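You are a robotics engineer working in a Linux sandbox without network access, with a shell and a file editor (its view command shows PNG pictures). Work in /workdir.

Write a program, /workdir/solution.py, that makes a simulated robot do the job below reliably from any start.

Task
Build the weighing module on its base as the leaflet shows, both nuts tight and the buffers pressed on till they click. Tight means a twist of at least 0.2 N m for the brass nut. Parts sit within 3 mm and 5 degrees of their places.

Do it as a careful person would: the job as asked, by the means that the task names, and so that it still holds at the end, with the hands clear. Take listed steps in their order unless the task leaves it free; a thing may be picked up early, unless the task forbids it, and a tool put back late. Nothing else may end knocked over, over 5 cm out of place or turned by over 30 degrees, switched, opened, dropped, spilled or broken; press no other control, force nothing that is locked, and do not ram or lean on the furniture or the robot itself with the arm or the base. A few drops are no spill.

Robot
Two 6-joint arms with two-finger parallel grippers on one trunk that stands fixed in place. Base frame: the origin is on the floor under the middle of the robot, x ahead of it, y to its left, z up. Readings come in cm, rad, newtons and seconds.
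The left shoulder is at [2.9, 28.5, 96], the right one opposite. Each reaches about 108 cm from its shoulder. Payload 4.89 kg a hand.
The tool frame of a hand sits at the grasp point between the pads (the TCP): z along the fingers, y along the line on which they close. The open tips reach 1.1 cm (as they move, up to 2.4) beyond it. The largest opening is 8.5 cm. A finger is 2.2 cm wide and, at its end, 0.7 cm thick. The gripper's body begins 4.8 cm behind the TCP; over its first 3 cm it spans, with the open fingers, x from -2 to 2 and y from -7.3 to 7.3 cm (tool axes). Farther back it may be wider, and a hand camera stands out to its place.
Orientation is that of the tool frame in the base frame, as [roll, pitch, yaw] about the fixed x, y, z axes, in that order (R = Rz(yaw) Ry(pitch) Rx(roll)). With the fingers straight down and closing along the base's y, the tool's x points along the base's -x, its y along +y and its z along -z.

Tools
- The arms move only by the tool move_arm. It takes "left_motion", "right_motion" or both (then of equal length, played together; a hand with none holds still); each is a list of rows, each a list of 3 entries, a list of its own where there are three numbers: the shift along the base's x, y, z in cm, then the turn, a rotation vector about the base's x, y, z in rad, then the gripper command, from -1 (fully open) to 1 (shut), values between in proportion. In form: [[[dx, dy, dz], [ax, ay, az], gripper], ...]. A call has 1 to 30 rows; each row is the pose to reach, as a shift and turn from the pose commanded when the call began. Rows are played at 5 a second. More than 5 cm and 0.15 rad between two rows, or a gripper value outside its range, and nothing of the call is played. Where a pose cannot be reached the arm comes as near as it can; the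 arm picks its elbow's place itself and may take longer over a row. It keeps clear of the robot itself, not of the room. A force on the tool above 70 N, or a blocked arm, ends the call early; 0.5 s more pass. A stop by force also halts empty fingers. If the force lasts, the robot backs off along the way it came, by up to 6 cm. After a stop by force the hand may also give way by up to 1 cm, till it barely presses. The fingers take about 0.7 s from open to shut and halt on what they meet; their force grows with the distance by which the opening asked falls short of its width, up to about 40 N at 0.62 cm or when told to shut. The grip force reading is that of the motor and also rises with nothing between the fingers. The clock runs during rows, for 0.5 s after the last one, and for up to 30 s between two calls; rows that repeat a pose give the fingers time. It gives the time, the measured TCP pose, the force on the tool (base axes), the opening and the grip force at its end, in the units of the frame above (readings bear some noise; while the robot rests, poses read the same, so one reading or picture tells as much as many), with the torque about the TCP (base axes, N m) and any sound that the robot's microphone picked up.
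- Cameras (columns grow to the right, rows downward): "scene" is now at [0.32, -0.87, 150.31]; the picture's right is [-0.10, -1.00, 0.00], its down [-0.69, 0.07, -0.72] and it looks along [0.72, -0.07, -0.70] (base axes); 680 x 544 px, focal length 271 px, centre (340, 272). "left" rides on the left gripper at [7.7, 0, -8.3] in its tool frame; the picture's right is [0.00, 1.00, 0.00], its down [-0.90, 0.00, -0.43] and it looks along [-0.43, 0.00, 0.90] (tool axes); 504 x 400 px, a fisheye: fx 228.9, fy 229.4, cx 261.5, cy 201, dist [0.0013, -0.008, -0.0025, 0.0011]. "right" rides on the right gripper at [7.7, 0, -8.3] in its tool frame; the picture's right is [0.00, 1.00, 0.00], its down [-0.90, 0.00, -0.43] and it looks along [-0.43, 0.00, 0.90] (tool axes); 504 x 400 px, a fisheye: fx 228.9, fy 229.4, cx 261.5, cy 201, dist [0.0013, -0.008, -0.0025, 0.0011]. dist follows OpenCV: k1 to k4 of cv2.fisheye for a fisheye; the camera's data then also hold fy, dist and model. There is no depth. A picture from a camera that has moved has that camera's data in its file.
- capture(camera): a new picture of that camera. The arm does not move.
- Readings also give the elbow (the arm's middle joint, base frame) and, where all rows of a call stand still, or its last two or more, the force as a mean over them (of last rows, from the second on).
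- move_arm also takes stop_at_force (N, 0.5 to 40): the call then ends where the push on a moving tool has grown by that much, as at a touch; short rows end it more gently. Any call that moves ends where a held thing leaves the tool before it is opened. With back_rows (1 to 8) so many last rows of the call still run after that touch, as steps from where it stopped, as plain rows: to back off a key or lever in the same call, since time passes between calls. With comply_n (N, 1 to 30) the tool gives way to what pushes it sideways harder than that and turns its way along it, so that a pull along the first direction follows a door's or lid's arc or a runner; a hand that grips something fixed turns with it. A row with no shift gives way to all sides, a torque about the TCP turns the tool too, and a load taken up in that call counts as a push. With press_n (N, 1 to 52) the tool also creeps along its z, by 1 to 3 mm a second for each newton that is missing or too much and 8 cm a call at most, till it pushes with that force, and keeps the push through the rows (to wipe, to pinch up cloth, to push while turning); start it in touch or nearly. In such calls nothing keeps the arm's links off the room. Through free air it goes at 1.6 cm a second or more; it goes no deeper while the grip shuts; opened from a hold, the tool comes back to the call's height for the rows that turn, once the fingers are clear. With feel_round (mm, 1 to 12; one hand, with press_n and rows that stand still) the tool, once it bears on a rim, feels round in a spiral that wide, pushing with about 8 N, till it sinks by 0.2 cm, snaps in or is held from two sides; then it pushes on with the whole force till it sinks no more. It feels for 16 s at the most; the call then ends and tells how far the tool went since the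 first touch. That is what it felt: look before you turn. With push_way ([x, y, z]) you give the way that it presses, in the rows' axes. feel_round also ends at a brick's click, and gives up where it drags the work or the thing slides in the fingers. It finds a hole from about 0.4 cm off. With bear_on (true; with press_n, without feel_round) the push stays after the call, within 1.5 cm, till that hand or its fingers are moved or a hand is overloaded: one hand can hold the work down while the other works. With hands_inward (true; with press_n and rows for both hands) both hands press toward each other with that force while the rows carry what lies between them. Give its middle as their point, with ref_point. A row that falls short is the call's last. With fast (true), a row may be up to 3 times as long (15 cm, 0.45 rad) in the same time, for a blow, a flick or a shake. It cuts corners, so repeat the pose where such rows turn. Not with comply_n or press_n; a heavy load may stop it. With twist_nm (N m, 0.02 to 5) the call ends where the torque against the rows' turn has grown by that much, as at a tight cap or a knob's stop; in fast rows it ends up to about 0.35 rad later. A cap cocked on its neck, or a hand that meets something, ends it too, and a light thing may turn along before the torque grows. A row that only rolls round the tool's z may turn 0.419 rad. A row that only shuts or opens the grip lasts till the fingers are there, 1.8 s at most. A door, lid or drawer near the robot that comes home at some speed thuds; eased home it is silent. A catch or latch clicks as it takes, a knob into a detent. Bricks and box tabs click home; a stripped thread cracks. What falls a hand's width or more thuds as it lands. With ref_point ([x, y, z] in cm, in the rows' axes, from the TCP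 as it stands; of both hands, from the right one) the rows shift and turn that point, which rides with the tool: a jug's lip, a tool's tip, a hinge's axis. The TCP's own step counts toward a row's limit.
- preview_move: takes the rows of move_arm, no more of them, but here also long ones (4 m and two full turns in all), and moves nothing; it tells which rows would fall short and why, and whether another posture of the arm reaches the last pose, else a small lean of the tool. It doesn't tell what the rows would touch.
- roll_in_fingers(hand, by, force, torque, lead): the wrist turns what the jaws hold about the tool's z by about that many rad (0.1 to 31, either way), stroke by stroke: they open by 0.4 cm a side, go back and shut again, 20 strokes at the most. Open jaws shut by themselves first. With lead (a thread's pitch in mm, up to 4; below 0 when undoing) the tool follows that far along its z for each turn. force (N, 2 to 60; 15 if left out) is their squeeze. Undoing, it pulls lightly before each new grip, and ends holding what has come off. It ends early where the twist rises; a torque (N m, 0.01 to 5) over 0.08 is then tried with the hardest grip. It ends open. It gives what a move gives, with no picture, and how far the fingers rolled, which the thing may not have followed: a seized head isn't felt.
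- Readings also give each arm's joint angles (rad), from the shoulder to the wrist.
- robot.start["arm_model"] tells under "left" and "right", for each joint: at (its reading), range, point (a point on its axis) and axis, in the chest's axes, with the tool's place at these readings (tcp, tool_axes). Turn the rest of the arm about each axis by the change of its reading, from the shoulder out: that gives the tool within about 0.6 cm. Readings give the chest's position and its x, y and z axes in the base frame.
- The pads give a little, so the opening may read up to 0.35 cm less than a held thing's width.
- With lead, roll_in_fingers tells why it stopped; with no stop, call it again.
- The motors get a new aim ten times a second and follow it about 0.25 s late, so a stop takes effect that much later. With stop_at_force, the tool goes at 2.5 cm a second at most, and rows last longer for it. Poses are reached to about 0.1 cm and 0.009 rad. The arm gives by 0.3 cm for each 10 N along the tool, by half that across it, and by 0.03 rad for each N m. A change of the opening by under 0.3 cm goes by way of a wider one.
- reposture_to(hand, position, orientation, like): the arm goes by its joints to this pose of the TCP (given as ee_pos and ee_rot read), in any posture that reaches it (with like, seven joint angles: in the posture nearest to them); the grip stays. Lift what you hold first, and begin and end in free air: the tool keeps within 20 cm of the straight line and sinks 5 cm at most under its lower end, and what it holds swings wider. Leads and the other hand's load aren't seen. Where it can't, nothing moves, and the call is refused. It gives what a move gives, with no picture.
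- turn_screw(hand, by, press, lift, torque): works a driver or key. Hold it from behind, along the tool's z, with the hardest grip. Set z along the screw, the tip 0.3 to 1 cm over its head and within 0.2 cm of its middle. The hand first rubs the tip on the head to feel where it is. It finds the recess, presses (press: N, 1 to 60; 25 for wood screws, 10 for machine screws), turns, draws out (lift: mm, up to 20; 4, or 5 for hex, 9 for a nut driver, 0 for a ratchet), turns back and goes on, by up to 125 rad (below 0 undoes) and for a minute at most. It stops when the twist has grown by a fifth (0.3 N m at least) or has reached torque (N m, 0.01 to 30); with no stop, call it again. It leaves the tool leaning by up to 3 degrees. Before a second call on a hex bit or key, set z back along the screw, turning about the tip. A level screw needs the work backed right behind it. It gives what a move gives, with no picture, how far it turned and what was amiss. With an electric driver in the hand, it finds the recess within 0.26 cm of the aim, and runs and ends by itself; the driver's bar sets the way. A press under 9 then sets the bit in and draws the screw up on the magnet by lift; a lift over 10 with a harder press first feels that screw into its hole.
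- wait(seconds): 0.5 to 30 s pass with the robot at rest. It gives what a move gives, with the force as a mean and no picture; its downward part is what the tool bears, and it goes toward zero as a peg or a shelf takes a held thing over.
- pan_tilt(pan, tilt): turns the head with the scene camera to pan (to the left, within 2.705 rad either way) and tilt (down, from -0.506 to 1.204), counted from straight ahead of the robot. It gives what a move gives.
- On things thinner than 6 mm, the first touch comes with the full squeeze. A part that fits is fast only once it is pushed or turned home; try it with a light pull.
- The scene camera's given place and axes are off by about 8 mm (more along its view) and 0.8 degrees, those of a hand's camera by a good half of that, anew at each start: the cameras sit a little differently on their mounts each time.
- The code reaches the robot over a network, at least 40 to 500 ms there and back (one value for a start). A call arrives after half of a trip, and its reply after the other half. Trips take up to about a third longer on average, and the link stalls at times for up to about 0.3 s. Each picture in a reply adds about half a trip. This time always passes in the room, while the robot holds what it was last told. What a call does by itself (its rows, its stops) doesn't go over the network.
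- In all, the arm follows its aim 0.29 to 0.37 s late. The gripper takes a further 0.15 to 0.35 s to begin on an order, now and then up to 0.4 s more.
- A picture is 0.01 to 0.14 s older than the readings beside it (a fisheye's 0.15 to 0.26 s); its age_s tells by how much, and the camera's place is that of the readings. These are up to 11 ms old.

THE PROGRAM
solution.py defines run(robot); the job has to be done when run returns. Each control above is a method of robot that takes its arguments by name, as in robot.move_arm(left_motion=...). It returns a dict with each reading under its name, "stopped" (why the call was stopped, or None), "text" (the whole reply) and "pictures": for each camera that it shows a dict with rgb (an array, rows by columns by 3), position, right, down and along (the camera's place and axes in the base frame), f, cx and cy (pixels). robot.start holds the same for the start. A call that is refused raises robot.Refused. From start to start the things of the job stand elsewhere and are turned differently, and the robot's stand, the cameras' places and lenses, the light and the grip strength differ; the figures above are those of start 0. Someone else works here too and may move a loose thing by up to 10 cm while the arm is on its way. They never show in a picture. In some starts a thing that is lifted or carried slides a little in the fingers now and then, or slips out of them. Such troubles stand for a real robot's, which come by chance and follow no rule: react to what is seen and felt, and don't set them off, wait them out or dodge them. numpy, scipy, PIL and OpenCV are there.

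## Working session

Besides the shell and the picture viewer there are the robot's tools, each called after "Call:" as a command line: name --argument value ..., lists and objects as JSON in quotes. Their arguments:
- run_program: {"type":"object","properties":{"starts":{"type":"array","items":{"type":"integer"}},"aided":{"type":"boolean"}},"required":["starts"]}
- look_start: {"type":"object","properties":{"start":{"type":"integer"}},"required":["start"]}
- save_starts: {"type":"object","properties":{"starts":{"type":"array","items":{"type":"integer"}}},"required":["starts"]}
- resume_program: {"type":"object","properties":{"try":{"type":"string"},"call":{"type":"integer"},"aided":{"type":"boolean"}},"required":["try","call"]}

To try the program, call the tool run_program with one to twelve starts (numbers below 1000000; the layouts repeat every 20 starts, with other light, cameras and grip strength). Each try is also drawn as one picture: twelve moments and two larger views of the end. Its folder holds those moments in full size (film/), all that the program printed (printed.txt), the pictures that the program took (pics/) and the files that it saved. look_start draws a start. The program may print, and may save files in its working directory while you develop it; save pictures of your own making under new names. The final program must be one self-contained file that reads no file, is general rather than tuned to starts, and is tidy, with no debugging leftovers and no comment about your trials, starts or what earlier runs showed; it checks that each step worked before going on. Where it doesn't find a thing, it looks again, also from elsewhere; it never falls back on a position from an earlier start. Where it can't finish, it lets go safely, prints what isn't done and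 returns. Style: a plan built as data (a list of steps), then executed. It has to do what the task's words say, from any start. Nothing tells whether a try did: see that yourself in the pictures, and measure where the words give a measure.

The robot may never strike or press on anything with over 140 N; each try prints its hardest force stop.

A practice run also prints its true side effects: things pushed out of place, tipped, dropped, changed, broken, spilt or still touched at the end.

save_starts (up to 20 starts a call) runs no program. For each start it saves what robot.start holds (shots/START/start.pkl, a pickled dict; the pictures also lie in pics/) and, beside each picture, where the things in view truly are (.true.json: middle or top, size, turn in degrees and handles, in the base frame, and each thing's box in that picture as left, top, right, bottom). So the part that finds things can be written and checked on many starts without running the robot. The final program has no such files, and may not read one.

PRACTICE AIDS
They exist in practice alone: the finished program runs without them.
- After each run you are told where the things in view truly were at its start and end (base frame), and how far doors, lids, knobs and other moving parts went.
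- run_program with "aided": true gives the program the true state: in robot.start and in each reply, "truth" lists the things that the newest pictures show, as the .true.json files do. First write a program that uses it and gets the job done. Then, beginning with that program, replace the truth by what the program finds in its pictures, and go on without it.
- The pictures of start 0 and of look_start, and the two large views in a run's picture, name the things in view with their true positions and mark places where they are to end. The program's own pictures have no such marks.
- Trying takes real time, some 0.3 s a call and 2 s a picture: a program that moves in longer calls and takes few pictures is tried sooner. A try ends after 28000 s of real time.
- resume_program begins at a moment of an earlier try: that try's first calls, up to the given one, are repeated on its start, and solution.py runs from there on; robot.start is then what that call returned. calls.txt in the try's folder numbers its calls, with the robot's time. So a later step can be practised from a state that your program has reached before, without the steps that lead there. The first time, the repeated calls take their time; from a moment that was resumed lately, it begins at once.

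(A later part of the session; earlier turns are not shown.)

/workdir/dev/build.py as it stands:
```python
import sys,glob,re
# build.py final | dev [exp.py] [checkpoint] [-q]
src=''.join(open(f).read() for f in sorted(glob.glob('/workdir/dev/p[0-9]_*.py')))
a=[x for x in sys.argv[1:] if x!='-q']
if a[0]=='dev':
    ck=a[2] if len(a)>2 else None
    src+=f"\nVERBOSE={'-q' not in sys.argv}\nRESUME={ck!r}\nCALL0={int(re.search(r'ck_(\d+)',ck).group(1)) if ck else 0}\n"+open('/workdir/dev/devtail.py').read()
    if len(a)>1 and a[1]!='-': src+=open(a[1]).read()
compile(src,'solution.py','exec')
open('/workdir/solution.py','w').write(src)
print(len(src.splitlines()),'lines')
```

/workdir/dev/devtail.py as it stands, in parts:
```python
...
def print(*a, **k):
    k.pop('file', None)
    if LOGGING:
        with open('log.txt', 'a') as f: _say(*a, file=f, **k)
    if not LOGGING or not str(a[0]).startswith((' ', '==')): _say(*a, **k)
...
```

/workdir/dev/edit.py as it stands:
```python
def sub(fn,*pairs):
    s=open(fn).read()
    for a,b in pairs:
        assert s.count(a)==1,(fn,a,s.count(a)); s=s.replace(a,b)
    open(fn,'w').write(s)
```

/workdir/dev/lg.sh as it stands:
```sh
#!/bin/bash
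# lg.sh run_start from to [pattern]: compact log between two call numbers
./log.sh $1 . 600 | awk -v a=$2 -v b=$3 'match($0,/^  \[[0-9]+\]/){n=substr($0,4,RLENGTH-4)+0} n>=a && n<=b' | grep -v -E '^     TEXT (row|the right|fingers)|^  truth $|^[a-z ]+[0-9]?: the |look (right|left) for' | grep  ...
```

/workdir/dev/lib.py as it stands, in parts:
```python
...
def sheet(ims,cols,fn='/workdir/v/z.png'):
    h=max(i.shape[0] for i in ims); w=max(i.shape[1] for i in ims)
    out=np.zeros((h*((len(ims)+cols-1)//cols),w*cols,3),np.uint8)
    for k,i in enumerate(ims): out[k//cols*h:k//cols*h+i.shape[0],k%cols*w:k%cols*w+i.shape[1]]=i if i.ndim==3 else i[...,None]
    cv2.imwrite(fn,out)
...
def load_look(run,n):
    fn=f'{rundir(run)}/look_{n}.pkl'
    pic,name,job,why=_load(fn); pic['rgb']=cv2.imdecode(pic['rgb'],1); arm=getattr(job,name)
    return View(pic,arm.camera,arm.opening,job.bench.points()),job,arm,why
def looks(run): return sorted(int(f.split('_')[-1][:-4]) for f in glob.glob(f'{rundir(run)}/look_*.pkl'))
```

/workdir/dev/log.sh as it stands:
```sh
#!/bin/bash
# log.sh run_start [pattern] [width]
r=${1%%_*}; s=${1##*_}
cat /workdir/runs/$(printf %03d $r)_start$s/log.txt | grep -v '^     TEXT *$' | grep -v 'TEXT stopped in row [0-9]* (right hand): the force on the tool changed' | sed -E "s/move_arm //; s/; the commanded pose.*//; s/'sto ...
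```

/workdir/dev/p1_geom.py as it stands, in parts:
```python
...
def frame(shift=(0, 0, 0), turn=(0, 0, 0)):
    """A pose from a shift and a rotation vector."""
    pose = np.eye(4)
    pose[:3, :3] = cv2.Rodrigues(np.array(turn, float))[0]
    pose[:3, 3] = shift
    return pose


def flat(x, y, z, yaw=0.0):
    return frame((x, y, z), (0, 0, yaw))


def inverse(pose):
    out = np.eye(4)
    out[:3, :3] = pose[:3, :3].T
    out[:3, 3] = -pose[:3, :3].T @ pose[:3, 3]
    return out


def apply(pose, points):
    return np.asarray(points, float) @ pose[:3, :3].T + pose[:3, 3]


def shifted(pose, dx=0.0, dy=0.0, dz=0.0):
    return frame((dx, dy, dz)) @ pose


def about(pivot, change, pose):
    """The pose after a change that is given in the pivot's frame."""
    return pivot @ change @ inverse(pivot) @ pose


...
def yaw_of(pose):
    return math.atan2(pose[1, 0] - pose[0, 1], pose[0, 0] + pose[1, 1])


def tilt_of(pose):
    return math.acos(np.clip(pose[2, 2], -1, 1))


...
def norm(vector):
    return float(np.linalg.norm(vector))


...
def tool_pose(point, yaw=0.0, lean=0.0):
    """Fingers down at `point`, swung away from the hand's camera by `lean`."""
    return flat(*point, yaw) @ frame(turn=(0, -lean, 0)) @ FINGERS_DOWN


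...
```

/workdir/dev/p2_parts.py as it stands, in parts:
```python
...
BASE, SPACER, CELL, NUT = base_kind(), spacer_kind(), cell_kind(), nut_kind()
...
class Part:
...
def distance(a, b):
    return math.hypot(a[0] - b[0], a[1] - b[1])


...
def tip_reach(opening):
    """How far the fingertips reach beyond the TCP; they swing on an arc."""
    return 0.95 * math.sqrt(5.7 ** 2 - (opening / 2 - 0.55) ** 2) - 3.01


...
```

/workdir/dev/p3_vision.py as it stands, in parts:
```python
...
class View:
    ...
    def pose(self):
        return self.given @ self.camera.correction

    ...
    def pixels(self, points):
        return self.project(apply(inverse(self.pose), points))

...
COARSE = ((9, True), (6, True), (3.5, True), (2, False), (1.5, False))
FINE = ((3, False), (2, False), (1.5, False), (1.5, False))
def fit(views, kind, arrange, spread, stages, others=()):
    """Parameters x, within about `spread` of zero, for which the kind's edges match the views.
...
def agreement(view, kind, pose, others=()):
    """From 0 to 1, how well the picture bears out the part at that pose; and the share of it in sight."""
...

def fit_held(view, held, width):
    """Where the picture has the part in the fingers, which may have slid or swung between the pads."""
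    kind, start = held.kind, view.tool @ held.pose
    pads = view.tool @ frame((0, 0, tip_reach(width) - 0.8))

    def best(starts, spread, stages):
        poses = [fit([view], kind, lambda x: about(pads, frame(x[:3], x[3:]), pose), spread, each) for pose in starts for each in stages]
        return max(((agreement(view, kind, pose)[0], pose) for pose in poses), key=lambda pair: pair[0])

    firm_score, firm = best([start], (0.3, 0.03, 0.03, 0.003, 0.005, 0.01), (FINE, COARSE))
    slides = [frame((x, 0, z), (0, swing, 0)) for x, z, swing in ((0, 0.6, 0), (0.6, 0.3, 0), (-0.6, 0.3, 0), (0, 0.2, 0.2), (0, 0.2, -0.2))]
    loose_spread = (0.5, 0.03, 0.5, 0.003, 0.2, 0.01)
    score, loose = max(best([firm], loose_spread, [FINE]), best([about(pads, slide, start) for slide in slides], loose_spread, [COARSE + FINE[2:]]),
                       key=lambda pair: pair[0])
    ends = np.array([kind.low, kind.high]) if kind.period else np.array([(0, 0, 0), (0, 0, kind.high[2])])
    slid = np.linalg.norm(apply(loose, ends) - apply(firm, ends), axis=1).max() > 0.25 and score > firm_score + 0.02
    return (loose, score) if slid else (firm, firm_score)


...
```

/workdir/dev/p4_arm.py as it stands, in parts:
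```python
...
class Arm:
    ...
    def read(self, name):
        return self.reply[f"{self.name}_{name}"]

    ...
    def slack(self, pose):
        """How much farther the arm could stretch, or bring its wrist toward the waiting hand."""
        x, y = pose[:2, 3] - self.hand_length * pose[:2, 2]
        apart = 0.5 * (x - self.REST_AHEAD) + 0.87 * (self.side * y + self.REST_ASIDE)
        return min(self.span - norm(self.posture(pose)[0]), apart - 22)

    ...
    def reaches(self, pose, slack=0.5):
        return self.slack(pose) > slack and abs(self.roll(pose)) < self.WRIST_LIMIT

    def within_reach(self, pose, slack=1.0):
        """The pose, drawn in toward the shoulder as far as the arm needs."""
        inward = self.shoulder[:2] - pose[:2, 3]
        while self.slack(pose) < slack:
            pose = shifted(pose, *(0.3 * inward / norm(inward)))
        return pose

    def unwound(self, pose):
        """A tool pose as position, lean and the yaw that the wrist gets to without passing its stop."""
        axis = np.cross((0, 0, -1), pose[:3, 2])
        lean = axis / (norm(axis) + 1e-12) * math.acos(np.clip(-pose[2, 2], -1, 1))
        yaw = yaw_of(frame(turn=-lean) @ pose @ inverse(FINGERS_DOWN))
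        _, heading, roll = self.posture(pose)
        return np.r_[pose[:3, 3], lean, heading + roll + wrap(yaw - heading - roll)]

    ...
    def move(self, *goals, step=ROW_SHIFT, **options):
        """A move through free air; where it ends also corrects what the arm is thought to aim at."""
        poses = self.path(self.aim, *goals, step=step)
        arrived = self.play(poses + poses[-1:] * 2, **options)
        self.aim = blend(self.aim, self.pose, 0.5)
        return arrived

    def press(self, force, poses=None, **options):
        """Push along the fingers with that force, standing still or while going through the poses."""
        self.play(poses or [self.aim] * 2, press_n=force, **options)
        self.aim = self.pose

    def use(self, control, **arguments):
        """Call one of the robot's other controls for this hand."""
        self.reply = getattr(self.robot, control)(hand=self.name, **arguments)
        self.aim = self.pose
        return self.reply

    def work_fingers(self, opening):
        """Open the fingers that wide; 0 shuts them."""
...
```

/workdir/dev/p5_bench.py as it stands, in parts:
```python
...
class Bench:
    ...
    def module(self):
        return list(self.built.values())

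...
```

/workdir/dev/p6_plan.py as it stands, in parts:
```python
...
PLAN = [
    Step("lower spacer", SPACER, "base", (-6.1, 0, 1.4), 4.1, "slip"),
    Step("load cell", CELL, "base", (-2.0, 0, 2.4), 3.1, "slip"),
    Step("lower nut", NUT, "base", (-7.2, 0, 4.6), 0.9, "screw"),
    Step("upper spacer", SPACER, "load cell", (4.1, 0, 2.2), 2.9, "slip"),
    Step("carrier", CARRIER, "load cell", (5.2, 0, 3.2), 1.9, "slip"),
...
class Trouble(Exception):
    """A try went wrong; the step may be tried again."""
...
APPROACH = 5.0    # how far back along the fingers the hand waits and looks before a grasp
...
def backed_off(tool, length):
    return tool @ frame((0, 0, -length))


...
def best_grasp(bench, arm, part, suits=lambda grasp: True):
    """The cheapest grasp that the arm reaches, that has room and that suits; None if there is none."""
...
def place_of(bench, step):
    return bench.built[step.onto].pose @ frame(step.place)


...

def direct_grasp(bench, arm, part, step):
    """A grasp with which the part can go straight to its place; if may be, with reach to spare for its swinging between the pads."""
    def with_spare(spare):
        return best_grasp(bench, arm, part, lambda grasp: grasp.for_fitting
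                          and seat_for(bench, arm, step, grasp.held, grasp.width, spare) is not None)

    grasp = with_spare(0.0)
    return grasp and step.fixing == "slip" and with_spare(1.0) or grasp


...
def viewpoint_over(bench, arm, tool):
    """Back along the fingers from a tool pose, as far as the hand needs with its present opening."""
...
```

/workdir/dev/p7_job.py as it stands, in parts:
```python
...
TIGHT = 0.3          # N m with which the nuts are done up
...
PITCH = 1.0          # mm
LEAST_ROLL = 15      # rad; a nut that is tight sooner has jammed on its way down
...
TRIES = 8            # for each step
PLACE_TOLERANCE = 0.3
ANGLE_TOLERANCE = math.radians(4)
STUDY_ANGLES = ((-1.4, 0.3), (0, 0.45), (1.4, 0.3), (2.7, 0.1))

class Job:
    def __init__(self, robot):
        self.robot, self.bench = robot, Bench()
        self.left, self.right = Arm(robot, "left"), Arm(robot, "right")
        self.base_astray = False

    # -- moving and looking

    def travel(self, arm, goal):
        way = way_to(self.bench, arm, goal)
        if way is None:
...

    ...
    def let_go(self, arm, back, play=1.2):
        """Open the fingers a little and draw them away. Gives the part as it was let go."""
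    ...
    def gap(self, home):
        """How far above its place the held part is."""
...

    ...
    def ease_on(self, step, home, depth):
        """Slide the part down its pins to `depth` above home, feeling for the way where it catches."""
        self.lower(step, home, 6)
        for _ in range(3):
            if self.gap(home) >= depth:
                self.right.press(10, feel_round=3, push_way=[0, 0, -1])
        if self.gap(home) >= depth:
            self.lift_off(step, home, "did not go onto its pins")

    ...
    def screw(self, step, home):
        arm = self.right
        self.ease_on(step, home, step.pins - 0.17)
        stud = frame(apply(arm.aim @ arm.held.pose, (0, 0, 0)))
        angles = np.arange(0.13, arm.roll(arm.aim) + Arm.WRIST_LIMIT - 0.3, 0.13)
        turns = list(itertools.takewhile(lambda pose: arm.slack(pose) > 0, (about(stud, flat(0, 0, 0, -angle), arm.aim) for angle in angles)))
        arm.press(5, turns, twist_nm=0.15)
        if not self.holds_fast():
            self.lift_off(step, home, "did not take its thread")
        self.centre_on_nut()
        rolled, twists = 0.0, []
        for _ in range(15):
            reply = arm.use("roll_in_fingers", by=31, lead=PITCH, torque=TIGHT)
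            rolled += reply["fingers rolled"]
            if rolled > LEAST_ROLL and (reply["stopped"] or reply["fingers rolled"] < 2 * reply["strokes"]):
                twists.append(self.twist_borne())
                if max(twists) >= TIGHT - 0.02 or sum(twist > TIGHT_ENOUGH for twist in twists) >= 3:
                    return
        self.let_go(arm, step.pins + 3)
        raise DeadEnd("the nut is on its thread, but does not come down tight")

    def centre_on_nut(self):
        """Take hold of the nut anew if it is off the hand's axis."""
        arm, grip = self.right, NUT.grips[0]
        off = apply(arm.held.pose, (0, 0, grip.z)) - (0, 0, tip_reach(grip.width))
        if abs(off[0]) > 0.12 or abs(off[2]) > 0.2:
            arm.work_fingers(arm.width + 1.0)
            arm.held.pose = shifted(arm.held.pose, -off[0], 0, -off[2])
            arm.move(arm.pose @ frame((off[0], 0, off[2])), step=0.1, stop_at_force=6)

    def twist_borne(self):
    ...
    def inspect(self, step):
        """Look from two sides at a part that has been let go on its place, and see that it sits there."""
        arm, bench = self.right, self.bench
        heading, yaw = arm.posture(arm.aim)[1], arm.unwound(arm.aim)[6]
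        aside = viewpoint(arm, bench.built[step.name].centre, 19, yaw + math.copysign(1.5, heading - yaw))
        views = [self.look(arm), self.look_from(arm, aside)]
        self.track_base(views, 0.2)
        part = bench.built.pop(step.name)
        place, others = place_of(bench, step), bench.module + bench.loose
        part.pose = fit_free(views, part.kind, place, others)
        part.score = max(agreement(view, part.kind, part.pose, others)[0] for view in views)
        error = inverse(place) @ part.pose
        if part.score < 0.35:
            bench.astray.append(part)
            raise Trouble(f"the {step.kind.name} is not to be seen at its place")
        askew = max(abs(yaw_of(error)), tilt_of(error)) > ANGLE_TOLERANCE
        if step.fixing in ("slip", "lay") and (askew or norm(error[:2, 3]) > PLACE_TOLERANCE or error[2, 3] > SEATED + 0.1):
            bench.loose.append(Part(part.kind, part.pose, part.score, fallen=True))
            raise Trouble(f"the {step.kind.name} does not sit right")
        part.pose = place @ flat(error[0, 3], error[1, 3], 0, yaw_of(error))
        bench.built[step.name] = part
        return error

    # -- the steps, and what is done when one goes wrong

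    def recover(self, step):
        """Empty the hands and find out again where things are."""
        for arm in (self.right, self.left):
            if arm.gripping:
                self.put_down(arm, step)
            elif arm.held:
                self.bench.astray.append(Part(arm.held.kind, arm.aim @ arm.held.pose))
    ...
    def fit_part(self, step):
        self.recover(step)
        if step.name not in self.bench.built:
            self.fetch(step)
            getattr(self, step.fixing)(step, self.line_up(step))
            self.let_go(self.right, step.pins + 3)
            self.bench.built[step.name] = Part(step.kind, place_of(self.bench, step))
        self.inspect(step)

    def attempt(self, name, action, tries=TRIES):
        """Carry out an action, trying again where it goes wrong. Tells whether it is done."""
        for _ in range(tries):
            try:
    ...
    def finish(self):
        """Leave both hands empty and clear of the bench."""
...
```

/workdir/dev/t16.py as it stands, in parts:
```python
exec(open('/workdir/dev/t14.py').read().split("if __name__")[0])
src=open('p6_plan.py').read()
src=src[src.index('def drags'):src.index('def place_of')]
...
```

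```bash
cd /workdir/dev && rm -f /workdir/ck_229.pkl && mkdir -p bak21 && cp p*.py bak21/ && python - <<'E'
from edit import sub
sub('p3_vision.py',
('''def fit_held(view, held, width):''',
'''def fit_turned(views, part, pivot, others):
    """The pose of a part that may have turned about a pin."""
    poses = [fit(views, part.kind, lambda x: about(pivot, flat(x[0], x[1], 0, x[2]), part.pose), (0.03, 0.03, 0.05), stages, others)
             for stages in (FINE, COARSE)]
    return max(poses, key=lambda pose: sum(agreement(view, part.kind, pose, others)[0] for view in views))


def fit_held(view, held, width):'''))
sub('p6_plan.py',
('''def direct_grasp(bench, arm, part, step):''',
'''def hold_on_nut(arm, foot):
    """The tool pose for turning a nut that stands at `foot`: on its axis, and as upright as the arm reaches."""
    grip, axis = NUT.grips[0], np.cross(foot - arm.shoulder, (0, 0, 1))
    upright = backed_off(tool_pose(foot + (0, 0, grip.z), arm.unwound(arm.aim)[6]), tip_reach(grip.width))
    poses = [about(frame(foot + (0, 0, NUT.waist)), frame(turn=lean * axis / norm(axis)), upright) for lean in np.arange(0, 0.08, 0.005)]
    return next((pose for pose in poses if arm.slack(pose) > 0.15), poses[-1])


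def direct_grasp(bench, arm, part, step):'''))
sub('p7_job.py',
('''PLACE_TOLERANCE = 0.3
''','''PLACE_TOLERANCE = 0.3
SKEW_TOLERANCE = 0.22    # how far a part's turning under its nut may take its ends aside
'''),
('''        self.base_astray = False

    # -- moving''','''        self.base_astray = self.nut_loosened = False

    # -- moving'''),
('''        for _ in range(3):
            if self.gap(home) >= depth:
                self.right.press(10, feel_round=3, push_way=[0, 0, -1])''',
'''        for width in (3, 3, 4, 5):
            if self.gap(home) >= depth:
                self.right.press(10, feel_round=width, push_way=[0, 0, -1])'''),
('''        self.centre_on_nut()
        rolled, twists = 0.0, []
        for _ in range(15):
            reply = arm.use("roll_in_fingers", by=31, lead=PITCH, torque=TIGHT)
            rolled += reply["fingers rolled"]
            if rolled > LEAST_ROLL and''','''        self.tighten(step, LEAST_ROLL)

    def tighten(self, step, least_roll):
        arm, rolled, twists = self.right, 0.0, []
        for _ in range(15):
            self.centre_on_nut(step)
            reply = arm.use("roll_in_fingers", by=31, lead=PITCH, torque=TIGHT)
            rolled += reply["fingers rolled"]
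            if rolled >= least_roll and'''),
('''    def centre_on_nut(self):
        """Take hold of the nut anew if it is off the hand's axis."""
        arm, grip = self.right, NUT.grips[0]
        off = apply(arm.held.pose, (0, 0, grip.z)) - (0, 0, tip_reach(grip.width))
        if abs(off[0]) > 0.12 or abs(off[2]) > 0.2:
            arm.work_fingers(arm.width + 1.0)
            arm.held.pose = shifted(arm.held.pose, -off[0], 0, -off[2])
            arm.move(arm.pose @ frame((off[0], 0, off[2])), step=0.1, stop_at_force=6)
''','''    def centre_on_nut(self, step):
        """Take hold of the nut anew if the hand leans, is off its axis or has sunk along it."""
        arm = self.right
        foot = np.maximum(apply(arm.pose @ arm.held.pose, (0, 0, 0)), (-math.inf, -math.inf, place_of(self.bench, step)[2, 3]))
        tool = hold_on_nut(arm, foot)
        off = inverse(arm.pose) @ tool
        if abs(off[0, 3]) > 0.12 or abs(off[2, 3]) > 0.18 or tilt_of(off) > 0.03:
            arm.work_fingers(arm.width + 1.0)
            arm.held.pose = inverse(tool) @ frame(foot)
            arm.move(tool, step=0.1, stop_at_force=6)
'''),
('''        part = bench.built.pop(step.name)
        place, others = place_of(bench, step), bench.module + bench.loose
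''','''        if step.fixing == "screw":
            *below, clamped, nut = bench.module
            clamped.pose = fit_turned(views, clamped, nut.pose, below + [nut] + bench.loose)
        part = bench.built.pop(step.name)
        place, others = place_of(bench, step), bench.module + bench.loose
'''),
('''    # -- the steps, and what''','''    def come_down(self, tool, opening):
        """Bring the right hand's open fingers down round a part of the module."""
        arm = self.right
        self.travel(arm, viewpoint_over(self.bench, arm, tool))
        arm.work_fingers(opening)
        arm.move(arm.within_reach(backed_off(tool, APPROACH), 0.1))
        if not arm.move(backed_off(tool, 3.2), tool, step=0.4, stop_at_force=8):
            arm.move(arm.within_reach(backed_off(tool, APPROACH), 0.1), step=1.5)
            raise Trouble("the fingers met something on the module")

    def straighten(self, step):
        """If the part under the nut has turned along with it, pinch it back into line and do the nut up again."""
        arm, bench = self.right, self.bench
        clamped, nut = bench.module[-2:]
        place = place_of(bench, PLAN[PLAN.index(step) - 1])
        if abs(yaw_of(inverse(place) @ clamped.pose)) * (distance(clamped.centre, nut.centre) + 5.2) > SKEW_TOLERANCE:
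            clamped.pose = place
            grasp = best_grasp(bench, arm, clamped, lambda grasp: distance(grasp.tool[:3, 3], nut.centre) > 5.5)
            if grasp:
                self.come_down(grasp.tool, grasp.opening)
                self.nut_loosened = True
                arm.work_fingers(0)
                arm.held, arm.width = Part(clamped.kind, grasp.held), grasp.width
                self.let_go(arm, APPROACH)
        if self.nut_loosened:
            tool, width = hold_on_nut(arm, nut.pose[:3, 3]), NUT.grips[0].width
            self.come_down(tool, width + 1.4)
            arm.held, arm.width = Part(NUT, inverse(tool) @ nut.pose), width
            self.tighten(step, 0)
            self.let_go(arm, step.pins + 3)
            self.nut_loosened = False
            self.inspect(step)

    # -- the steps, and what'''),
('''        self.inspect(step)

    def attempt''','''        self.inspect(step)
        if step.fixing == "screw":
            self.straighten(step)

    def attempt'''))
E
grep -n "hold_on_nut\|centre_on_nut" p*.py
```

```text
p6_plan.py:211:def hold_on_nut(arm, foot):
p7_job.py:458:            self.centre_on_nut(step)
p7_job.py:468:    def centre_on_nut(self, step):
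p7_job.py:472:        tool = hold_on_nut(arm, foot)
p7_job.py:556:            tool, width = hold_on_nut(arm, nut.pose[:3, 3]), NUT.grips[0].width
```

```bash
cd /workdir/dev && python - <<'E'
from edit import sub
sub('p7_job.py',
('''SKEW_TOLERANCE = 0.22    # how far a part's turning under its nut may take its ends aside''','''SKEW_TOLERANCE = 0.25  # how far aside a part's turning under its nut may take its ends'''),
('''(distance(clamped.centre, nut.centre) + 5.2) > SKEW''','''(distance(clamped.centre, nut.centre) + clamped.kind.radius) > SKEW'''),
('''                arm.work_fingers(0)
                arm.held, arm.width = Part(clamped.kind, grasp.held), grasp.width
                self.let_go(arm, APPROACH)
''','''                arm.work_fingers(0)
                arm.work_fingers(grasp.opening)
                arm.move(backed_off(grasp.tool, APPROACH), step=1.0)
'''))
E
cat > e9.py <<'E'
def experiment(job):
    job.nut_loosened = False
    undone = list(PLAN[2:])
    try:
        while undone and job.attempt(undone[0].name, lambda: job.fit_part(undone[0])):
            undone.pop(0)
    finally:
        job.finish()
        print('Not done:', [s.name for s in undone])
E
cp ../runs/021_start52/ck_229.pkl /workdir/ck_229.pkl; python build.py dev e9.py /workdir/ck_229.pkl
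```

```text
2214 lines
```

Call:
resume_program --try "021_start52" --call 229 --aided true

```text
start 52: the program ran to its end; ended at 1625 s after 251 calls; force stops 0; side effects: none; picture: runs/024_start52/film.png
truly, at the start (base frame, cm): spacer block middle [75.9, -9.8, 74.5], turned 97.0 degrees; load cell middle [74.3, 18.1, 76.5], turned 142.0 degrees; spacer block middle [84.4, 11.5, 74.5], turned 2.0 degrees; pan carrier middle [98.1, 17.9, 74.9], turned 134.0 degrees; weighing pan middle [82.6, -45.4, 75.0], turned -44.0 degrees; brass nut middle [73.4, -29.4, 74.8], turned -118.0 degrees; brass nut middle [75.0, -20.8, 74.8], turned 103.0 degrees; pan buffer middle [89.7, -24.8, 75.5], turned -120.0 degrees; pan buffer middle [80.6, -18.1, 75.5], turned -31.0 degrees; pan buffer middle [80.2, -30.5, 75.5], turned -137.0 degrees; pan buffer middle [104.8, -26.0, 75.5], turned 56.0 degrees
truly, at the end (base frame, cm): spacer block middle [89.9, -13.1, 79.1], turned -91.0 degrees; load cell middle [90.0, -9.1, 78.9], turned -91.0 degrees; spacer block middle [90.0, -4.9, 75.9], turned 90.0 degrees; pan carrier middle [89.9, -14.2, 80.5], turned -90.0 degrees; weighing pan middle [89.9, -14.1, 83.7], turned -90.0 degrees; brass nut middle [90.0, -3.8, 79.4], turned -124.0 degrees; pan buffer middle [94.4, -9.2, 82.1], turned -156.0 degrees; pan buffer middle [94.4, -19.2, 82.1], turned -121.0 degrees; pan buffer middle [85.4, -9.2, 82.1], turned 91.0 degrees; white plug middle [75.1, -65.0, 74.7], turned -90.0 degrees; yellow plug middle [71.2, -70.0, 74.7], turned -90.0 degrees; red plug middle [79.0, -70.0, 74.7], turned -90.0 degrees
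Not done: []
calls 480 pictures 61 cpu 19 real 1336
```

```bash
cd /workdir/dev && ./lg.sh 24_52 229 262 . 200 | grep -v truth; ./lg.sh 24_52 262 500 '^==|inspect|!!|roll_in|choose|fitted|base moved' 170
```

```text
  [231] t879 r [88.64,-7.56,89.49] r[-3.14,0.002,1.963] F=[0.17,-0.02,-0.25] M=[0.0,-0.05,-0.05] w=3.89  
  inspect lower nut err (-0.01,-0.07,0.13) yaw 0.0 tilt 0.0 score 0.93 in base frame (-7.21,-0.07,4.60) yaw 0.0 tilt 0.0 world (90.04,-3.77,78.61) yaw -90.0 tilt 0.0
  [233] t886 r [90.11,-11.03,84.0] r[3.138,0.0,-1.578] F=[0.45,0.19,-0.32] M=[0.02,-0.01,0.01] w=3.89  
  [234] t887 r [90.11,-11.03,84.01] r[3.138,0.0,-1.578] F=[-0.07,0.18,0.17] M=[0.0,-0.03,0.0] w=4.81  
  [235] t889 r [90.11,-11.03,84.01] r[3.138,0.0,-1.569] F=[-0.38,-0.1,0.17] M=[0.04,0.0,0.01] w=4.81  
  [236] t893 r {saf: 8} [90.07,-10.98,79.04] r[-3.138,-0.002,-1.569] F=[0.25,0.09,-0.17] M=[0.0,0.02,-0.02] w=4.82  
  [237] t895 r [89.96,-10.99,79.1] r[3.14,-0.004,-1.569] F=[-3.51,-1.47,0.73] M=[0.0,0.13,-0.02] w=3.0  
  [238] t897 r [89.96,-10.99,79.1] r[3.14,-0.004,-1.572] F=[0.27,0.08,-0.17] M=[0.0,0.02,0.0] w=4.87  
  [239] t900 r [90.17,-10.9,84.07] r[3.14,-0.004,-1.571] F=[-0.12,0.15,0.17] M=[-0.02,-0.02,-0.04] w=4.87  
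  [240] t902 r [89.15,-4.12,86.33] r[-3.133,0.005,-1.571] F=[-0.43,0.2,0.12] M=[0.01,0.02,-0.01] w=4.84  
  [241] t903 r [89.13,-4.15,86.34] r[-3.124,0.003,-1.573] F=[-0.12,0.19,0.02] M=[-0.01,-0.01,-0.02] w=4.04  
  [242] t905 r [89.35,-4.1,86.32] r[-3.124,0.003,-1.571] F=[-0.25,-0.05,0.33] M=[0.03,0.01,0.0] w=4.04  
  [243] t908 r {saf: 8} [89.99,-3.78,81.32] r[-3.126,0.011,-1.571] F=[-0.1,0.1,-0.03] M=[0.0,0.02,0.02] w=4.04  
  [244] t=922.4 roll_in_fingers r n=0 {'hand': 'right','by': 31,'lead': 1.0,'torque': 0.3} [89.97,-3.83,81.32] r[-3.131,0.012,-1.826] F=[0.31,-0.21,-0.18] M=[0.02,0.01,0.01] w=4.08 the twist at the wr
  [245] t924 r [89.97,-3.83,81.33] r[-3.133,0.012,-1.824] F=[0.0,-0.01,0.04] M=[0.12,0.13,0.05] w=2.62  
  [246] t925 r [89.94,-3.84,81.33] r[-3.133,0.012,-1.845] F=[1.0,-0.4,-0.5] M=[0.06,0.08,0.26] w=2.62  
  [247] t926 r [89.94,-3.84,81.33] r[-3.133,0.012,-1.874] F=[0.3,0.3,0.5] M=[0.06,0.08,0.23] w=2.62  
  [248] t927 r [89.94,-3.85,81.33] r[-3.134,0.012,-1.904] F=[0.8,-0.2,-0.3] M=[0.08,0.05,0.22] w=2.62  
  [249] t929 r [89.94,-3.85,81.32] r[-3.135,0.012,-1.935] F=[0.7,0.9,0.1] M=[-0.04,-0.04,0.24] w=2.71  
  [250] t930 r [89.95,-3.82,81.32] r[-3.135,0.012,-1.969] F=[1.9,0.3,-0.1] M=[-0.05,0.01,0.2] w=2.71  
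  [251] t931 r [89.95,-3.83,81.32] r[-3.136,0.012,-1.998] F=[0.7,-0.2,0.3] M=[0.03,0.09,0.18] w=2.71  
  [252] t932 r [89.94,-3.83,81.32] r[-3.136,0.012,-2.03] F=[1.4,-0.8,0.3] M=[-0.04,-0.03,0.2] w=2.71  
  [253] t933 r [89.94,-3.84,81.32] r[-3.138,0.012,-2.06] F=[-0.8,0.2,0.1] M=[0.0,-0.01,0.24] w=2.71  
  [254] t935 r [89.94,-3.84,81.32] r[-3.138,0.013,-2.093] F=[0.6,0.2,0.0] M=[0.04,0.05,0.17] w=2.71  
  [255] t936 r [89.94,-3.85,81.31] r[-3.139,0.012,-2.119] F=[0.6,0.0,-0.1] M=[0.0,-0.01,0.17] w=2.71  
  [256] t937 r [89.93,-3.85,81.31] r[-3.14,0.012,-2.154] F=[0.7,-0.6,0.3] M=[0.01,0.07,0.12] w=2.71  
  [257] t938 r [89.93,-3.85,81.31] r[-3.14,0.012,-2.182] F=[0.2,-0.7,-0.8] M=[0.03,0.02,0.13] w=2.71  
  [258] t=1021.7 roll_in_fingers r n=0 {'hand': 'right','by': 31,'lead': 1.0,'torque': 0.3} [90.07,-3.72,81.36] r[-3.133,0.009,-1.363] F=[-0.69,-0.08,0.34] M=[-0.02,0.0,-0.02] w=4.02  {'fingers rolled
  [259] t1023 r [89.95,-3.74,81.37] r[-3.136,0.009,-1.363] F=[-1.69,-0.37,0.37] M=[0.02,0.05,-0.01] w=2.61  
  [260] t1024 r [89.95,-3.76,81.37] r[-3.133,0.018,-1.382] F=[0.1,0.7,-0.3] M=[-0.01,0.0,0.18] w=2.61  
  [261] t1025 r [89.95,-3.75,81.37] r[-3.133,0.018,-1.409] F=[2.3,1.7,0.1] M=[-0.02,-0.01,0.3] w=2.65  
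  [262] t1027 r [89.95,-3.75,81.37] r[-3.132,0.017,-1.419] F=[0.62,0.25,0.1] M=[0.0,-0.03,0.0] w=3.82  
  inspect lower nut err (-0.01,-0.08,0.13) yaw -0.0 tilt 0.0 score 0.93 in base frame (-7.21,-0.08,4.60) yaw -0.0 tilt 0.0 world (90.01,-3.76,78.61) yaw -90.0 tilt 0.0
== upper spacer (checkpoint 267)
  choose right direct spacer block (80.07,-7.47,74.01) yaw 52.1 tilt 0.0 cost 1.30 lean 0.00 w 3.0 open 4.1
  choose right direct spacer block (80.09,-8.46,74.01) yaw 141.6 tilt 0.0 cost 0.94 lean 0.00 w 3.0 open 4.8
== line_up upper spacer (checkpoint 278)
  fitted,off home [0.032 0.003 0.034] [0.001 0.001 0.002]
  inspect upper spacer err (0.01,0.09,0.00) yaw -0.0 tilt 0.0 score 0.87 in base frame (2.13,-0.13,4.60) yaw -1.2 tilt 0.0 world (90.00,-13.09,78.61) yaw -91.0 tilt 0.0
== carrier (checkpoint 292)
  choose left MOVE pan carrier (98.24,17.82,74.01) yaw 133.4 tilt 0.0 cost 0.91 lean 0.20 w 3.0 open 4.8
  choose right direct pan carrier (80.55,7.98,74.01) yaw -180.0 tilt 0.0 cost 0.07 lean 0.00 w 3.0 open 4.8
== line_up carrier (checkpoint 318)
  fitted,off home [-0.026 -0.013  0.115] [0.004 0.002 0.007]
  inspect carrier err (-0.06,0.04,0.10) yaw 0.4 tilt 0.3 score 0.91 in base frame (3.16,-0.20,5.60) yaw -0.8 tilt 0.0 world (89.95,-14.11,79.61) yaw -90.5 tilt 0.0
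== upper nut (checkpoint 332)
  choose right direct brass nut (73.40,-29.40,74.01) yaw 0.0 tilt 0.0 cost 0.00 lean 0.00 w 2.65 open 4.5
== line_up upper nut (checkpoint 340)
  [351] t=1291.9 roll_in_fingers r n=0 {'hand': 'right','by': 31,'lead': 1.0,'torque': 0.3} [89.87,-14.29,83.36] r[3.141,-0.009,0.705] F=[-0.29,-0.08,-0.1] M=[0.05,-0.03,
  [352] t=1356.4 roll_in_fingers r n=0 {'hand': 'right','by': 31,'lead': 1.0,'torque': 0.3} [89.86,-14.27,83.2] r[3.131,-0.012,0.714] F=[0.02,0.03,-0.08] M=[0.03,0.02,-0.
  [353] t=1381.6 roll_in_fingers r n=0 {'hand': 'right','by': 31,'lead': 1.0,'torque': 0.3} [89.87,-14.24,83.08] r[3.138,0.007,2.798] F=[0.14,-0.19,0.01] M=[-0.03,0.02,0.
  fitted,off home [-0.022 -0.137 -0.189] [ 0.009 -0.003 -2.858]
  inspect upper nut err (0.00,0.02,0.08) yaw 0.0 tilt 0.0 score 0.86 in base frame (3.22,-0.22,6.60) yaw -1.2 tilt 0.0 world (89.93,-14.19,80.61) yaw -90.9 tilt 0.0
== buffer 1 (checkpoint 361)
  choose right direct pan buffer (80.64,-18.13,74.01) yaw -0.0 tilt 0.0 cost 0.22 lean 0.05 w 1.78 open 3.6
== line_up buffer 1 (checkpoint 369)
  fitted,off home [ 0.02  -0.255 -0.065] [ 0.004 -0.004  0.002]
  inspect buffer 1 err (0.03,0.07,0.04) yaw -0.0 tilt 0.0 score 0.89 in base frame (8.27,4.30,6.60) yaw -0.9 tilt 0.0 world (94.47,-19.20,80.61) yaw -90.8 tilt 0.0
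== buffer 2 (checkpoint 382)
  choose right direct pan buffer (80.24,-30.64,74.01) yaw -0.0 tilt 0.0 cost 0.00 lean 0.00 w 1.78 open 3.6
== line_up buffer 2 (checkpoint 390)
  fitted,off home [ 0.088 -0.036 -0.078] [ 0.003 -0.009  0.001]
  inspect buffer 2 err (0.01,-0.04,0.11) yaw -0.0 tilt 0.0 score 0.89 in base frame (8.10,-4.81,6.60) yaw -0.9 tilt 0.0 world (85.39,-19.08,80.61) yaw -90.7 tilt 0.0
== buffer 3 (checkpoint 402)
  choose right direct pan buffer (89.93,-24.88,74.01) yaw 0.0 tilt 0.0 cost 0.99 lean 0.20 w 1.78 open 3.6
== line_up buffer 3 (checkpoint 410)
  fitted,off home [-0.111 -0.225 -0.11 ] [ 0.001 -0.003  0.006]
  inspect buffer 3 err (0.04,-0.03,0.08) yaw 0.0 tilt 0.0 score 0.87 in base frame (-1.72,4.36,6.60) yaw -0.9 tilt 0.0 world (94.45,-9.21,80.61) yaw -90.7 tilt 0.0
== buffer 4 (checkpoint 423)
  choose right MOVE pan buffer (104.94,-26.09,74.01) yaw 0.0 tilt 0.0 cost 1.68 lean 0.42 w 1.78 open 3.6
  choose right direct pan buffer (95.38,-29.48,74.01) yaw 22.5 tilt 0.0 cost 0.01 lean 0.00 w 1.78 open 3.6
== line_up buffer 4 (checkpoint 447)
  fitted,off home [ 0.089  0.019 -0.075] [ 0.001  0.001 -0.002]
  inspect buffer 4 err (0.01,0.00,0.10) yaw -0.0 tilt 0.0 score 0.85 in base frame (-1.89,-4.61,6.60) yaw -0.9 tilt 0.0 world (85.49,-9.09,80.61) yaw -90.7 tilt 0.0
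== pan (checkpoint 459)
  choose right direct weighing pan (82.51,-45.35,74.01) yaw 135.3 tilt 0.0 cost 0.07 lean 0.00 w 0.3 open 2.1
== line_up pan (checkpoint 467)
  fitted,off home [ 0.033 -0.05   0.314] [0.002 0.003 0.002]
  inspect pan err (-0.07,-0.05,0.05) yaw 0.1 tilt 0.5 score 0.79 in base frame (3.10,-0.24,8.70) yaw -0.8 tilt 0.0 world (89.87,-14.09,82.71) yaw -90.7 tilt 0.0
```

```bash
cd /workdir/dev && python - <<'E'
from edit import sub
sub('p7_job.py',
('''        if abs(yaw_of(inverse(place) @ clamped.pose)) * (distance(clamped.centre, nut.centre) + clamped.kind.radius) > SKEW_TOLERANCE:
            clamped.pose = place
            grasp = best_grasp(bench, arm, clamped, lambda grasp: distance(grasp.tool[:3, 3], nut.centre) > 5.5)
''','''        length = distance(clamped.centre, nut.centre) + clamped.kind.radius
        if abs(yaw_of(inverse(place) @ clamped.pose)) * length > SKEW_TOLERANCE:
            clamped.pose = place
            grasp = best_grasp(bench, arm, clamped, lambda grasp: distance(grasp.tool[:3, 3], nut.centre) > 0.7 * length)
'''),
('''        if step.fixing == "screw":
            self.straighten(step)
''','''        for _ in range(2 * (step.fixing == "screw")):
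            self.straighten(step)
'''))
E
rm -f /workdir/ck_229.pkl; ./lg.sh 21_45 300 900 'FORCED|^==|!!|choose|study|dragged|pick|SEARCH|put down|base moved' 215 | sed -E 's/TRUTH.*//; s/ tilt ([0-9]+)\.[0-9]/ t\1/' | tail -n +8 | head -90
```

```text
  pick True 1.78
== line_up buffer 2 (checkpoint 351)
== buffer 3 (checkpoint 364)
  choose right direct pan buffer (77.03,-34.90,73.99) yaw 0.0 t0 cost 0.01 lean 0.00 w 1.78 open 3.6
  pick True 1.73
== line_up buffer 3 (checkpoint 372)
  FORCED DROP pan buffer (85.17,-19.92,86.30) yaw 10.6 t13 in base [ 8.9 -0.2 12.3]
!! Trouble in line_up at call 376: forced drop
== buffer 3 (checkpoint 376)
  study pan buffer [ 84.9 -19.8] True centre [ 81.23 -18.69  76.38] (82.72,-18.26,76.32) yaw -163.9 t88 up [-1.    0.    0.04] s0.69 fallen 
  choose None
  dragged pan buffer [ 81.2 -18.7  76.4] -> [ 75.2 -22.2  76.4]
  study pan buffer [ 75.2 -22.2] True centre [ 81.26 -18.75  76.36] (82.75,-18.31,76.34) yaw -163.6 t89 up [-1.    0.    0.01] s0.80 fallen 
  choose None
  dragged pan buffer [ 81.3 -18.8  76.4] -> [ 81.2 -25.1  76.4]
  study pan buffer [ 81.2 -25.1] True centre [ 81.24 -18.69  76.38] (82.73,-18.25,76.36) yaw -163.6 t89 up [-1.    0.    0.01] s0.71 fallen 
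  choose None
  dragged pan buffer [ 81.2 -18.7  76.4] -> [ 75.2 -15.2  76.4]
  study pan buffer [ 75.2 -15.2] True centre [ 81.22 -18.77  76.38] (82.70,-18.32,76.37) yaw -163.2 t89 up [-1.    0.    0.01] s0.79 fallen 
  choose None
  dragged pan buffer [ 81.2 -18.8  76.4] -> [ 75.2 -15.2  76.4]
  study pan buffer [ 75.2 -15.2] True centre [ 81.22 -18.76  76.38] (82.70,-18.31,76.35) yaw -163.4 t88 up [-1.    0.    0.02] s0.80 fallen 
  choose None
  dragged pan buffer [ 81.2 -18.8  76.4] -> [ 75.2 -15.2  76.4]
  study pan buffer [ 75.2 -15.2] True centre [ 81.2  -18.75  76.43] (82.68,-18.30,76.37) yaw -163.2 t88 up [-1.    0.    0.04] s0.80 fallen 
  choose None
  dragged pan buffer [ 81.2 -18.8  76.4] -> [ 74.2 -18.7  76.4]
  study pan buffer [ 74.2 -18.7] True centre [ 81.24 -18.76  76.4 ] (82.73,-18.32,76.39) yaw -163.6 t89 up [-1.  0.  0.] s0.79 fallen 
  choose None
  dragged pan buffer [ 81.2 -18.8  76.4] -> [ 74.2 -18.7  76.4]
  study pan buffer [ 74.2 -18.7] True centre [ 81.25 -18.77  76.37] (82.73,-18.32,76.37) yaw -163.3 t89 up [-1.  0.  0.] s0.79 fallen 
  choose None
  dragged pan buffer [ 81.2 -18.8  76.4] -> [ 74.2 -18.7  76.4]
  study pan buffer [ 74.2 -18.7] True centre [ 81.26 -18.76  76.37] (82.74,-18.33,76.36) yaw -163.6 t89 up [-1.    0.    0.01] s0.79 fallen 
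  choose None
  dragged pan buffer [ 81.3 -18.8  76.4] -> [ 74.3 -18.7  76.4]
  study pan buffer [ 74.3 -18.7] True centre [ 81.25 -18.77  76.38] (82.73,-18.33,76.37) yaw -163.6 t89 up [-1.  0.  0.] s0.78 fallen 
  choose None
  dragged pan buffer [ 81.2 -18.8  76.4] -> [ 77.7 -24.8  76.4]
  study pan buffer [ 77.7 -24.8] True centre [ 81.27 -18.71  76.33] (82.75,-18.26,76.30) yaw -163.2 t88 up [-1.    0.    0.02] s0.78 fallen 
  choose None
  dragged pan buffer [ 81.3 -18.7  76.3] -> [ 75.2 -15.2  76.3]
  study pan buffer [ 75.2 -15.2] True centre [ 81.2  -18.74  76.39] (82.68,-18.29,76.36) yaw -162.9 t88 up [-1.    0.    0.02] s0.78 fallen 
  choose None
  dragged pan buffer [ 81.2 -18.7  76.4] -> [ 74.2 -18.7  76.4]
!! Trouble in fetch at call 592: the pan buffer could not be fetched
== buffer 3 (checkpoint 592)
  study pan buffer [ 74.2 -18.7] True centre [ 81.25 -18.76  76.39] (82.74,-18.33,76.38) yaw -163.7 t89 up [-1.    0.    0.01] s0.78 fallen 
  choose None
  dragged pan buffer [ 81.3 -18.8  76.4] -> [ 73.6 -18.7  76.4]
  study pan buffer [ 73.6 -18.7] True centre [ 80.79 -18.66  76.39] (82.27,-18.20,76.36) yaw -162.7 t88 up [-1.    0.    0.02] s0.78 fallen 
  choose None
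  dragged pan buffer [ 80.8 -18.7  76.4] -> [ 74.7 -15.1  76.4]
  study pan buffer [ 74.7 -15.1] True centre [ 80.78 -18.65  76.39] (82.26,-18.19,76.35) yaw -162.6 t88 up [-1.    0.    0.03] s0.77 fallen 
  choose None
  dragged pan buffer [ 80.8 -18.7  76.4] -> [ 75.3 -15.5  76.4]
  study pan buffer [ 75.3 -15.5] True centre [ 80.75 -18.64  76.43] (82.22,-18.17,76.38) yaw -162.1 t88 up [-1.    0.    0.03] s0.77 fallen 
  choose None
  dragged pan buffer [ 80.7 -18.6  76.4] -> [ 74.4 -18.6  76.4]
  study pan buffer [ 74.4 -18.6] True centre [ 80.81 -18.65  76.36] (82.29,-18.19,76.34) yaw -162.7 t89 up [-1.    0.    0.01] s0.78 fallen 
  choose None
  dragged pan buffer [ 80.8 -18.7  76.4] -> [ 74.5 -18.6  76.4]
  study pan buffer [ 74.5 -18.6] True centre [ 80.79 -18.65  76.41] (82.27,-18.19,76.39) yaw -162.7 t89 up [-1.    0.    0.01] s0.78 fallen 
  choose None
  dragged pan buffer [ 80.8 -18.6  76.4] -> [ 74.5 -18.6  76.4]
  study pan buffer [ 74.5 -18.6] True centre [ 80.8  -18.65  76.37] (82.28,-18.18,76.34) yaw -162.3 t88 up [-1.    0.    0.02] s0.79 fallen 
  choose None
  dragged pan buffer [ 80.8 -18.7  76.4] -> [ 74.5 -18.6  76.4]
  study pan buffer [ 74.5 -18.6] True centre [ 80.81 -18.65  76.36] (82.29,-18.18,76.31) yaw -162.6 t88 up [-1.    0.    0.03] s0.79 fallen 
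  choose None
  dragged pan buffer [ 80.8 -18.6  76.4] -> [ 74.7 -22.1  76.4]
  study pan buffer [ 74.7 -22.1] True centre [ 80.82 -18.65  76.36] (82.29,-18.17,76.32) yaw -162.1 t88 up [-1.    0.    0.03] s0.79 fallen 
  choose None
  dragged pan buffer [ 80.8 -18.6  76.4] -> [ 75.4 -15.5  76.4]
  study pan buffer [ 75.4 -15.5] True centre [ 80.77 -18.63  76.39] (82.25,-18.14,76.39) yaw -161.7 t90 up [-1.  0. -0.] s0.78 fallen 
  choose None
  dragged pan buffer [ 80.8 -18.6  76.4] -> [ 74.5 -18.6  76.4]
  study pan buffer [ 74.5 -18.6] True centre [ 80.83 -18.66  76.36] (82.31,-18.20,76.30) yaw -162.7 t87 up [-1.    0.    0.04] s0.77 fallen 
  choose None
  dragged pan buffer [ 80.8 -18.7  76.4] -> [ 74.5 -18.6  76.4]
  study pan buffer [ 74.5 -18.6] True centre [ 80.82 -18.66  76.36] (82.29,-18.19,76.31) yaw -162.5 t88 up [-1.    0.    0.03] s0.79 fallen 
  choose None
  dragged pan buffer [ 80.8 -18.7  76.4] -> [ 74.5 -18.6  76.4]
!! Trouble in fetch at call 804: the pan buffer could not be fetched
== buffer 3 (checkpoint 804)
  study pan buffer [ 74.5 -18.6] True centre [ 80.53 -18.42  76.4 ] (82.01,-17.96,76.38) yaw -162.7 t89 up [-1.    0.    0.01] s0.75 fallen 
  choose None
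  dragged pan buffer [ 80.5 -18.4  76.4] -> [ 75.1 -21.5  76.4]
  study pan buffer [ 75.1 -21.5] True centre [ 80.59 -18.41  76.35] (82.07,-17.95,76.35) yaw -162.7 t90 up [-1.  0. -0.] s0.78 fallen 
  choose None
```

```bash
cd /workdir/dev && ./lg.sh 21_45 388 412 . 190 | grep -v -E 'truth|study'; ./lg.sh 21_45 412 600 'press_n|saf: 3' 170 | head -14; python - <<'E'
exec(open("/workdir/dev/lib.py").read())
ns=[n for n in looks('21_45') if 376<n<392]; print(ns)
ims=[]
for n in ns[:5]:
    v,job,arm,why=load_look('21_45',n)
    c=v.pixels(np.array([[81.5,-18.7,77.5]]))[0].astype(int)
    im=np.clip(v.image*[130,150,140],0,255).astype(np.uint8)[:,:,::-1]
    im=np.pad(im,((80,80),(80,80),(0,0)))[c[1]+10:c[1]+150,c[0]+10:c[0]+150]
    ims.append(cv2.resize(im,None,fx=1.8,fy=1.8,interpolation=cv2.INTER_CUBIC)[::-1,::-1])
sheet(ims,3)
E
```

```text
  choose None
  [389] t1259 r [78.75,-13.93,82.96] r[3.14,-0.871,-1.052] F=[-0.02,0.13,-0.1] M=[0.0,0.03,-0.01] w=8.51  
  [390] t1261 r [78.74,-13.93,82.97] r[3.14,-0.871,-1.052] F=[-0.01,-0.03,-0.13] M=[0.0,0.04,0.02] w=0.0  
  [391] t1262 r [78.78,-13.77,82.88] r[3.14,-0.871,-1.052] F=[0.01,-0.03,-0.02] M=[-0.02,-0.01,-0.03] w=0.0  
  [392] t1265 r {saf: 3} [80.12,-15.91,80.78] r[3.14,-0.871,-1.045] F=[-0.5,0.3,-0.1] M=[-0.01,0.03,-0.01] w=0.0 row 11: FORCE
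  [393] t1271 r {'press_n': 4} [74.01,-19.37,77.05] r[3.14,-0.871,-1.045] F=[-1.0,-1.2,0.7] M=[-0.01,0.02,0.0] w=0.0  
  [394] t1274 r {saf: 10} [72.08,-15.97,80.29] r[3.14,-0.871,-1.045] F=[-0.41,0.34,-0.08] M=[-0.01,0.05,0.01] w=0.0  
  dragged pan buffer [ 81.2 -18.7  76.4] -> [ 75.2 -22.2  76.4]
  [395] t1279 r [76.69,-22.05,91.22] r[-3.141,0.004,-3.054] F=[-0.03,-0.01,-0.23] M=[-0.01,0.02,0.01] w=0.0  
  [396] t1281 r [76.68,-22.05,91.22] r[-3.141,0.004,-3.053] F=[0.09,0.05,-0.02] M=[-0.03,-0.01,0.0] w=8.51  
  [398] t1285 r [74.27,-18.91,91.08] r[-3.142,0.3,1.833] F=[0.05,0.13,-0.02] M=[-0.01,0.0,0.0] w=8.51  
  [400] t1290 r [69.5,-22.68,90.45] r[3.141,0.449,-3.049] F=[-0.13,-0.02,0.21] M=[-0.03,0.02,0.0] w=8.51  
  [402] t1294 r [74.93,-25.62,91.11] r[3.138,0.297,-1.649] F=[-0.13,0.08,-0.37] M=[0.0,0.05,0.04] w=8.51  
  [404] t1297 r [75.28,-22.24,91.44] r[-3.14,0.103,-0.349] F=[-0.18,0.26,0.07] M=[-0.01,-0.01,0.01] w=8.51  
  choose None
  [406] t1314 r [78.84,-23.51,91.46] r[2.498,0.024,-3.056] F=[0.0,-0.8,-0.5] M=[0.03,0.02,0.01] w=8.51  
  [407] t1318 r [81.24,-24.42,82.0] r[-3.138,-1.019,1.562] F=[0.24,0.18,-0.38] M=[0.04,-0.02,0.01] w=8.51  
  [408] t1320 r [81.24,-24.42,82.01] r[-3.14,-1.019,1.562] F=[0.21,-0.06,0.07] M=[0.0,-0.02,0.02] w=0.0  
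  [409] t1322 r [81.26,-24.41,82.13] r[-3.14,-1.019,1.562] F=[0.1,0.18,-0.07] M=[-0.01,0.01,0.03] w=0.0  
  [410] t1324 r {saf: 3} [81.23,-22.56,80.92] r[-3.138,-1.019,1.562] F=[-0.1,-0.5,0.1] M=[0.0,0.02,0.04] w=0.0 row 8: FORCE
  [411] t1329 r {'press_n': 4} [81.19,-28.87,77.86] r[-3.138,-1.019,1.562] F=[0.0,-0.4,0.2] M=[-0.01,-0.01,-0.01] w=0.0  
  [412] t1332 r {saf: 10} [81.18,-33.29,80.47] r[-3.14,-1.017,1.562] F=[0.15,0.04,0.02] M=[-0.01,0.02,-0.03] w=0.0  
  dragged pan buffer [ 81.3 -18.8  76.4] -> [ 81.2 -25.1  76.4]
  [428] t1383 r {saf: 3} [79.57,-22.43,80.82] r[-3.14,-1.016,1.035] F=[0.8,-1.9,-0.3] M=[-0.01,0.02,-0.01] w=0.0 row 8: FORCE
  [429] t1389 r {'press_n': 4} [73.48,-18.91,77.97] r[-3.137,-1.025,1.035] F=[-0.4,0.5,-0.5] M=[-0.01,0.0,0.01] w=0.0  
  [445] t1441 r {saf: 3} [77.35,-17.21,81.21] r[3.141,-1.021,-0.529] F=[-1.3,0.3,-0.4] M=[-0.01,0.02,0.0] w=0.01 row 6: FORCE
  [446] t1446 r {'press_n': 4} [71.3,-13.69,77.57] r[3.141,-1.021,-0.529] F=[0.8,-0.2,0.0] M=[0.04,0.0,-0.02] w=0.01  
  [465] t1515 l {saf: 3} [76.99,-19.37,81.18] r[-3.141,-1.019,-0.003] F=[-1.1,-1.2,-0.8] M=[0.0,0.02,-0.01] w=0.03 row 6: FORCE
  [466] t1521 l {'press_n': 4} [70.94,-15.9,77.16] r[-3.141,-1.019,-0.003] F=[-0.4,0.1,-0.1] M=[0.02,0.0,0.03] w=0.03  
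  [483] t1582 r {saf: 3} [81.26,-15.92,81.74] r[-3.14,-0.7,-1.578] F=[0.5,0.7,0.6] M=[-0.01,-0.02,-0.01] w=0.0 row 9: FORCE
  [484] t1587 r {'press_n': 4} [74.28,-15.87,78.39] r[3.136,-0.698,-1.573] F=[1.0,-0.1,0.9] M=[0.0,0.02,-0.03] w=0.0  
  [501] t1642 r {saf: 3} [81.18,-15.85,81.57] r[3.141,0.7,1.569] F=[-0.3,1.2,0.0] M=[0.03,0.03,-0.01] w=0.02 row 9: FORCE
  [502] t1647 r {'press_n': 4} [74.14,-15.9,78.03] r[3.141,0.7,1.569] F=[-0.2,0.0,-1.3] M=[0.01,0.02,-0.03] w=0.02  
  [518] t1698 r {saf: 3} [78.41,-16.44,80.64] r[3.138,-1.019,-0.531] F=[0.7,0.5,-0.3] M=[-0.02,-0.01,0.02] w=0.03 row 10: FORCE
  [519] t1703 r {'press_n': 4} [71.39,-16.41,77.02] r[3.138,-1.017,-0.53] F=[0.0,-0.1,0.0] M=[-0.03,-0.03,0.02] w=0.03  
  [536] t1762 r {saf: 3} [77.74,-21.44,81.08] r[3.138,-1.019,0.524] F=[0.4,-0.5,-0.9] M=[-0.01,0.02,0.02] w=0.0 row 7: FORCE
  [537] t1767 r {'press_n': 4} [70.7,-21.38,77.57] r[3.136,-1.021,0.525] F=[0.0,0.3,0.4] M=[0.02,-0.02,-0.01] w=0.0  
[380, 382, 384, 386, 388]
```

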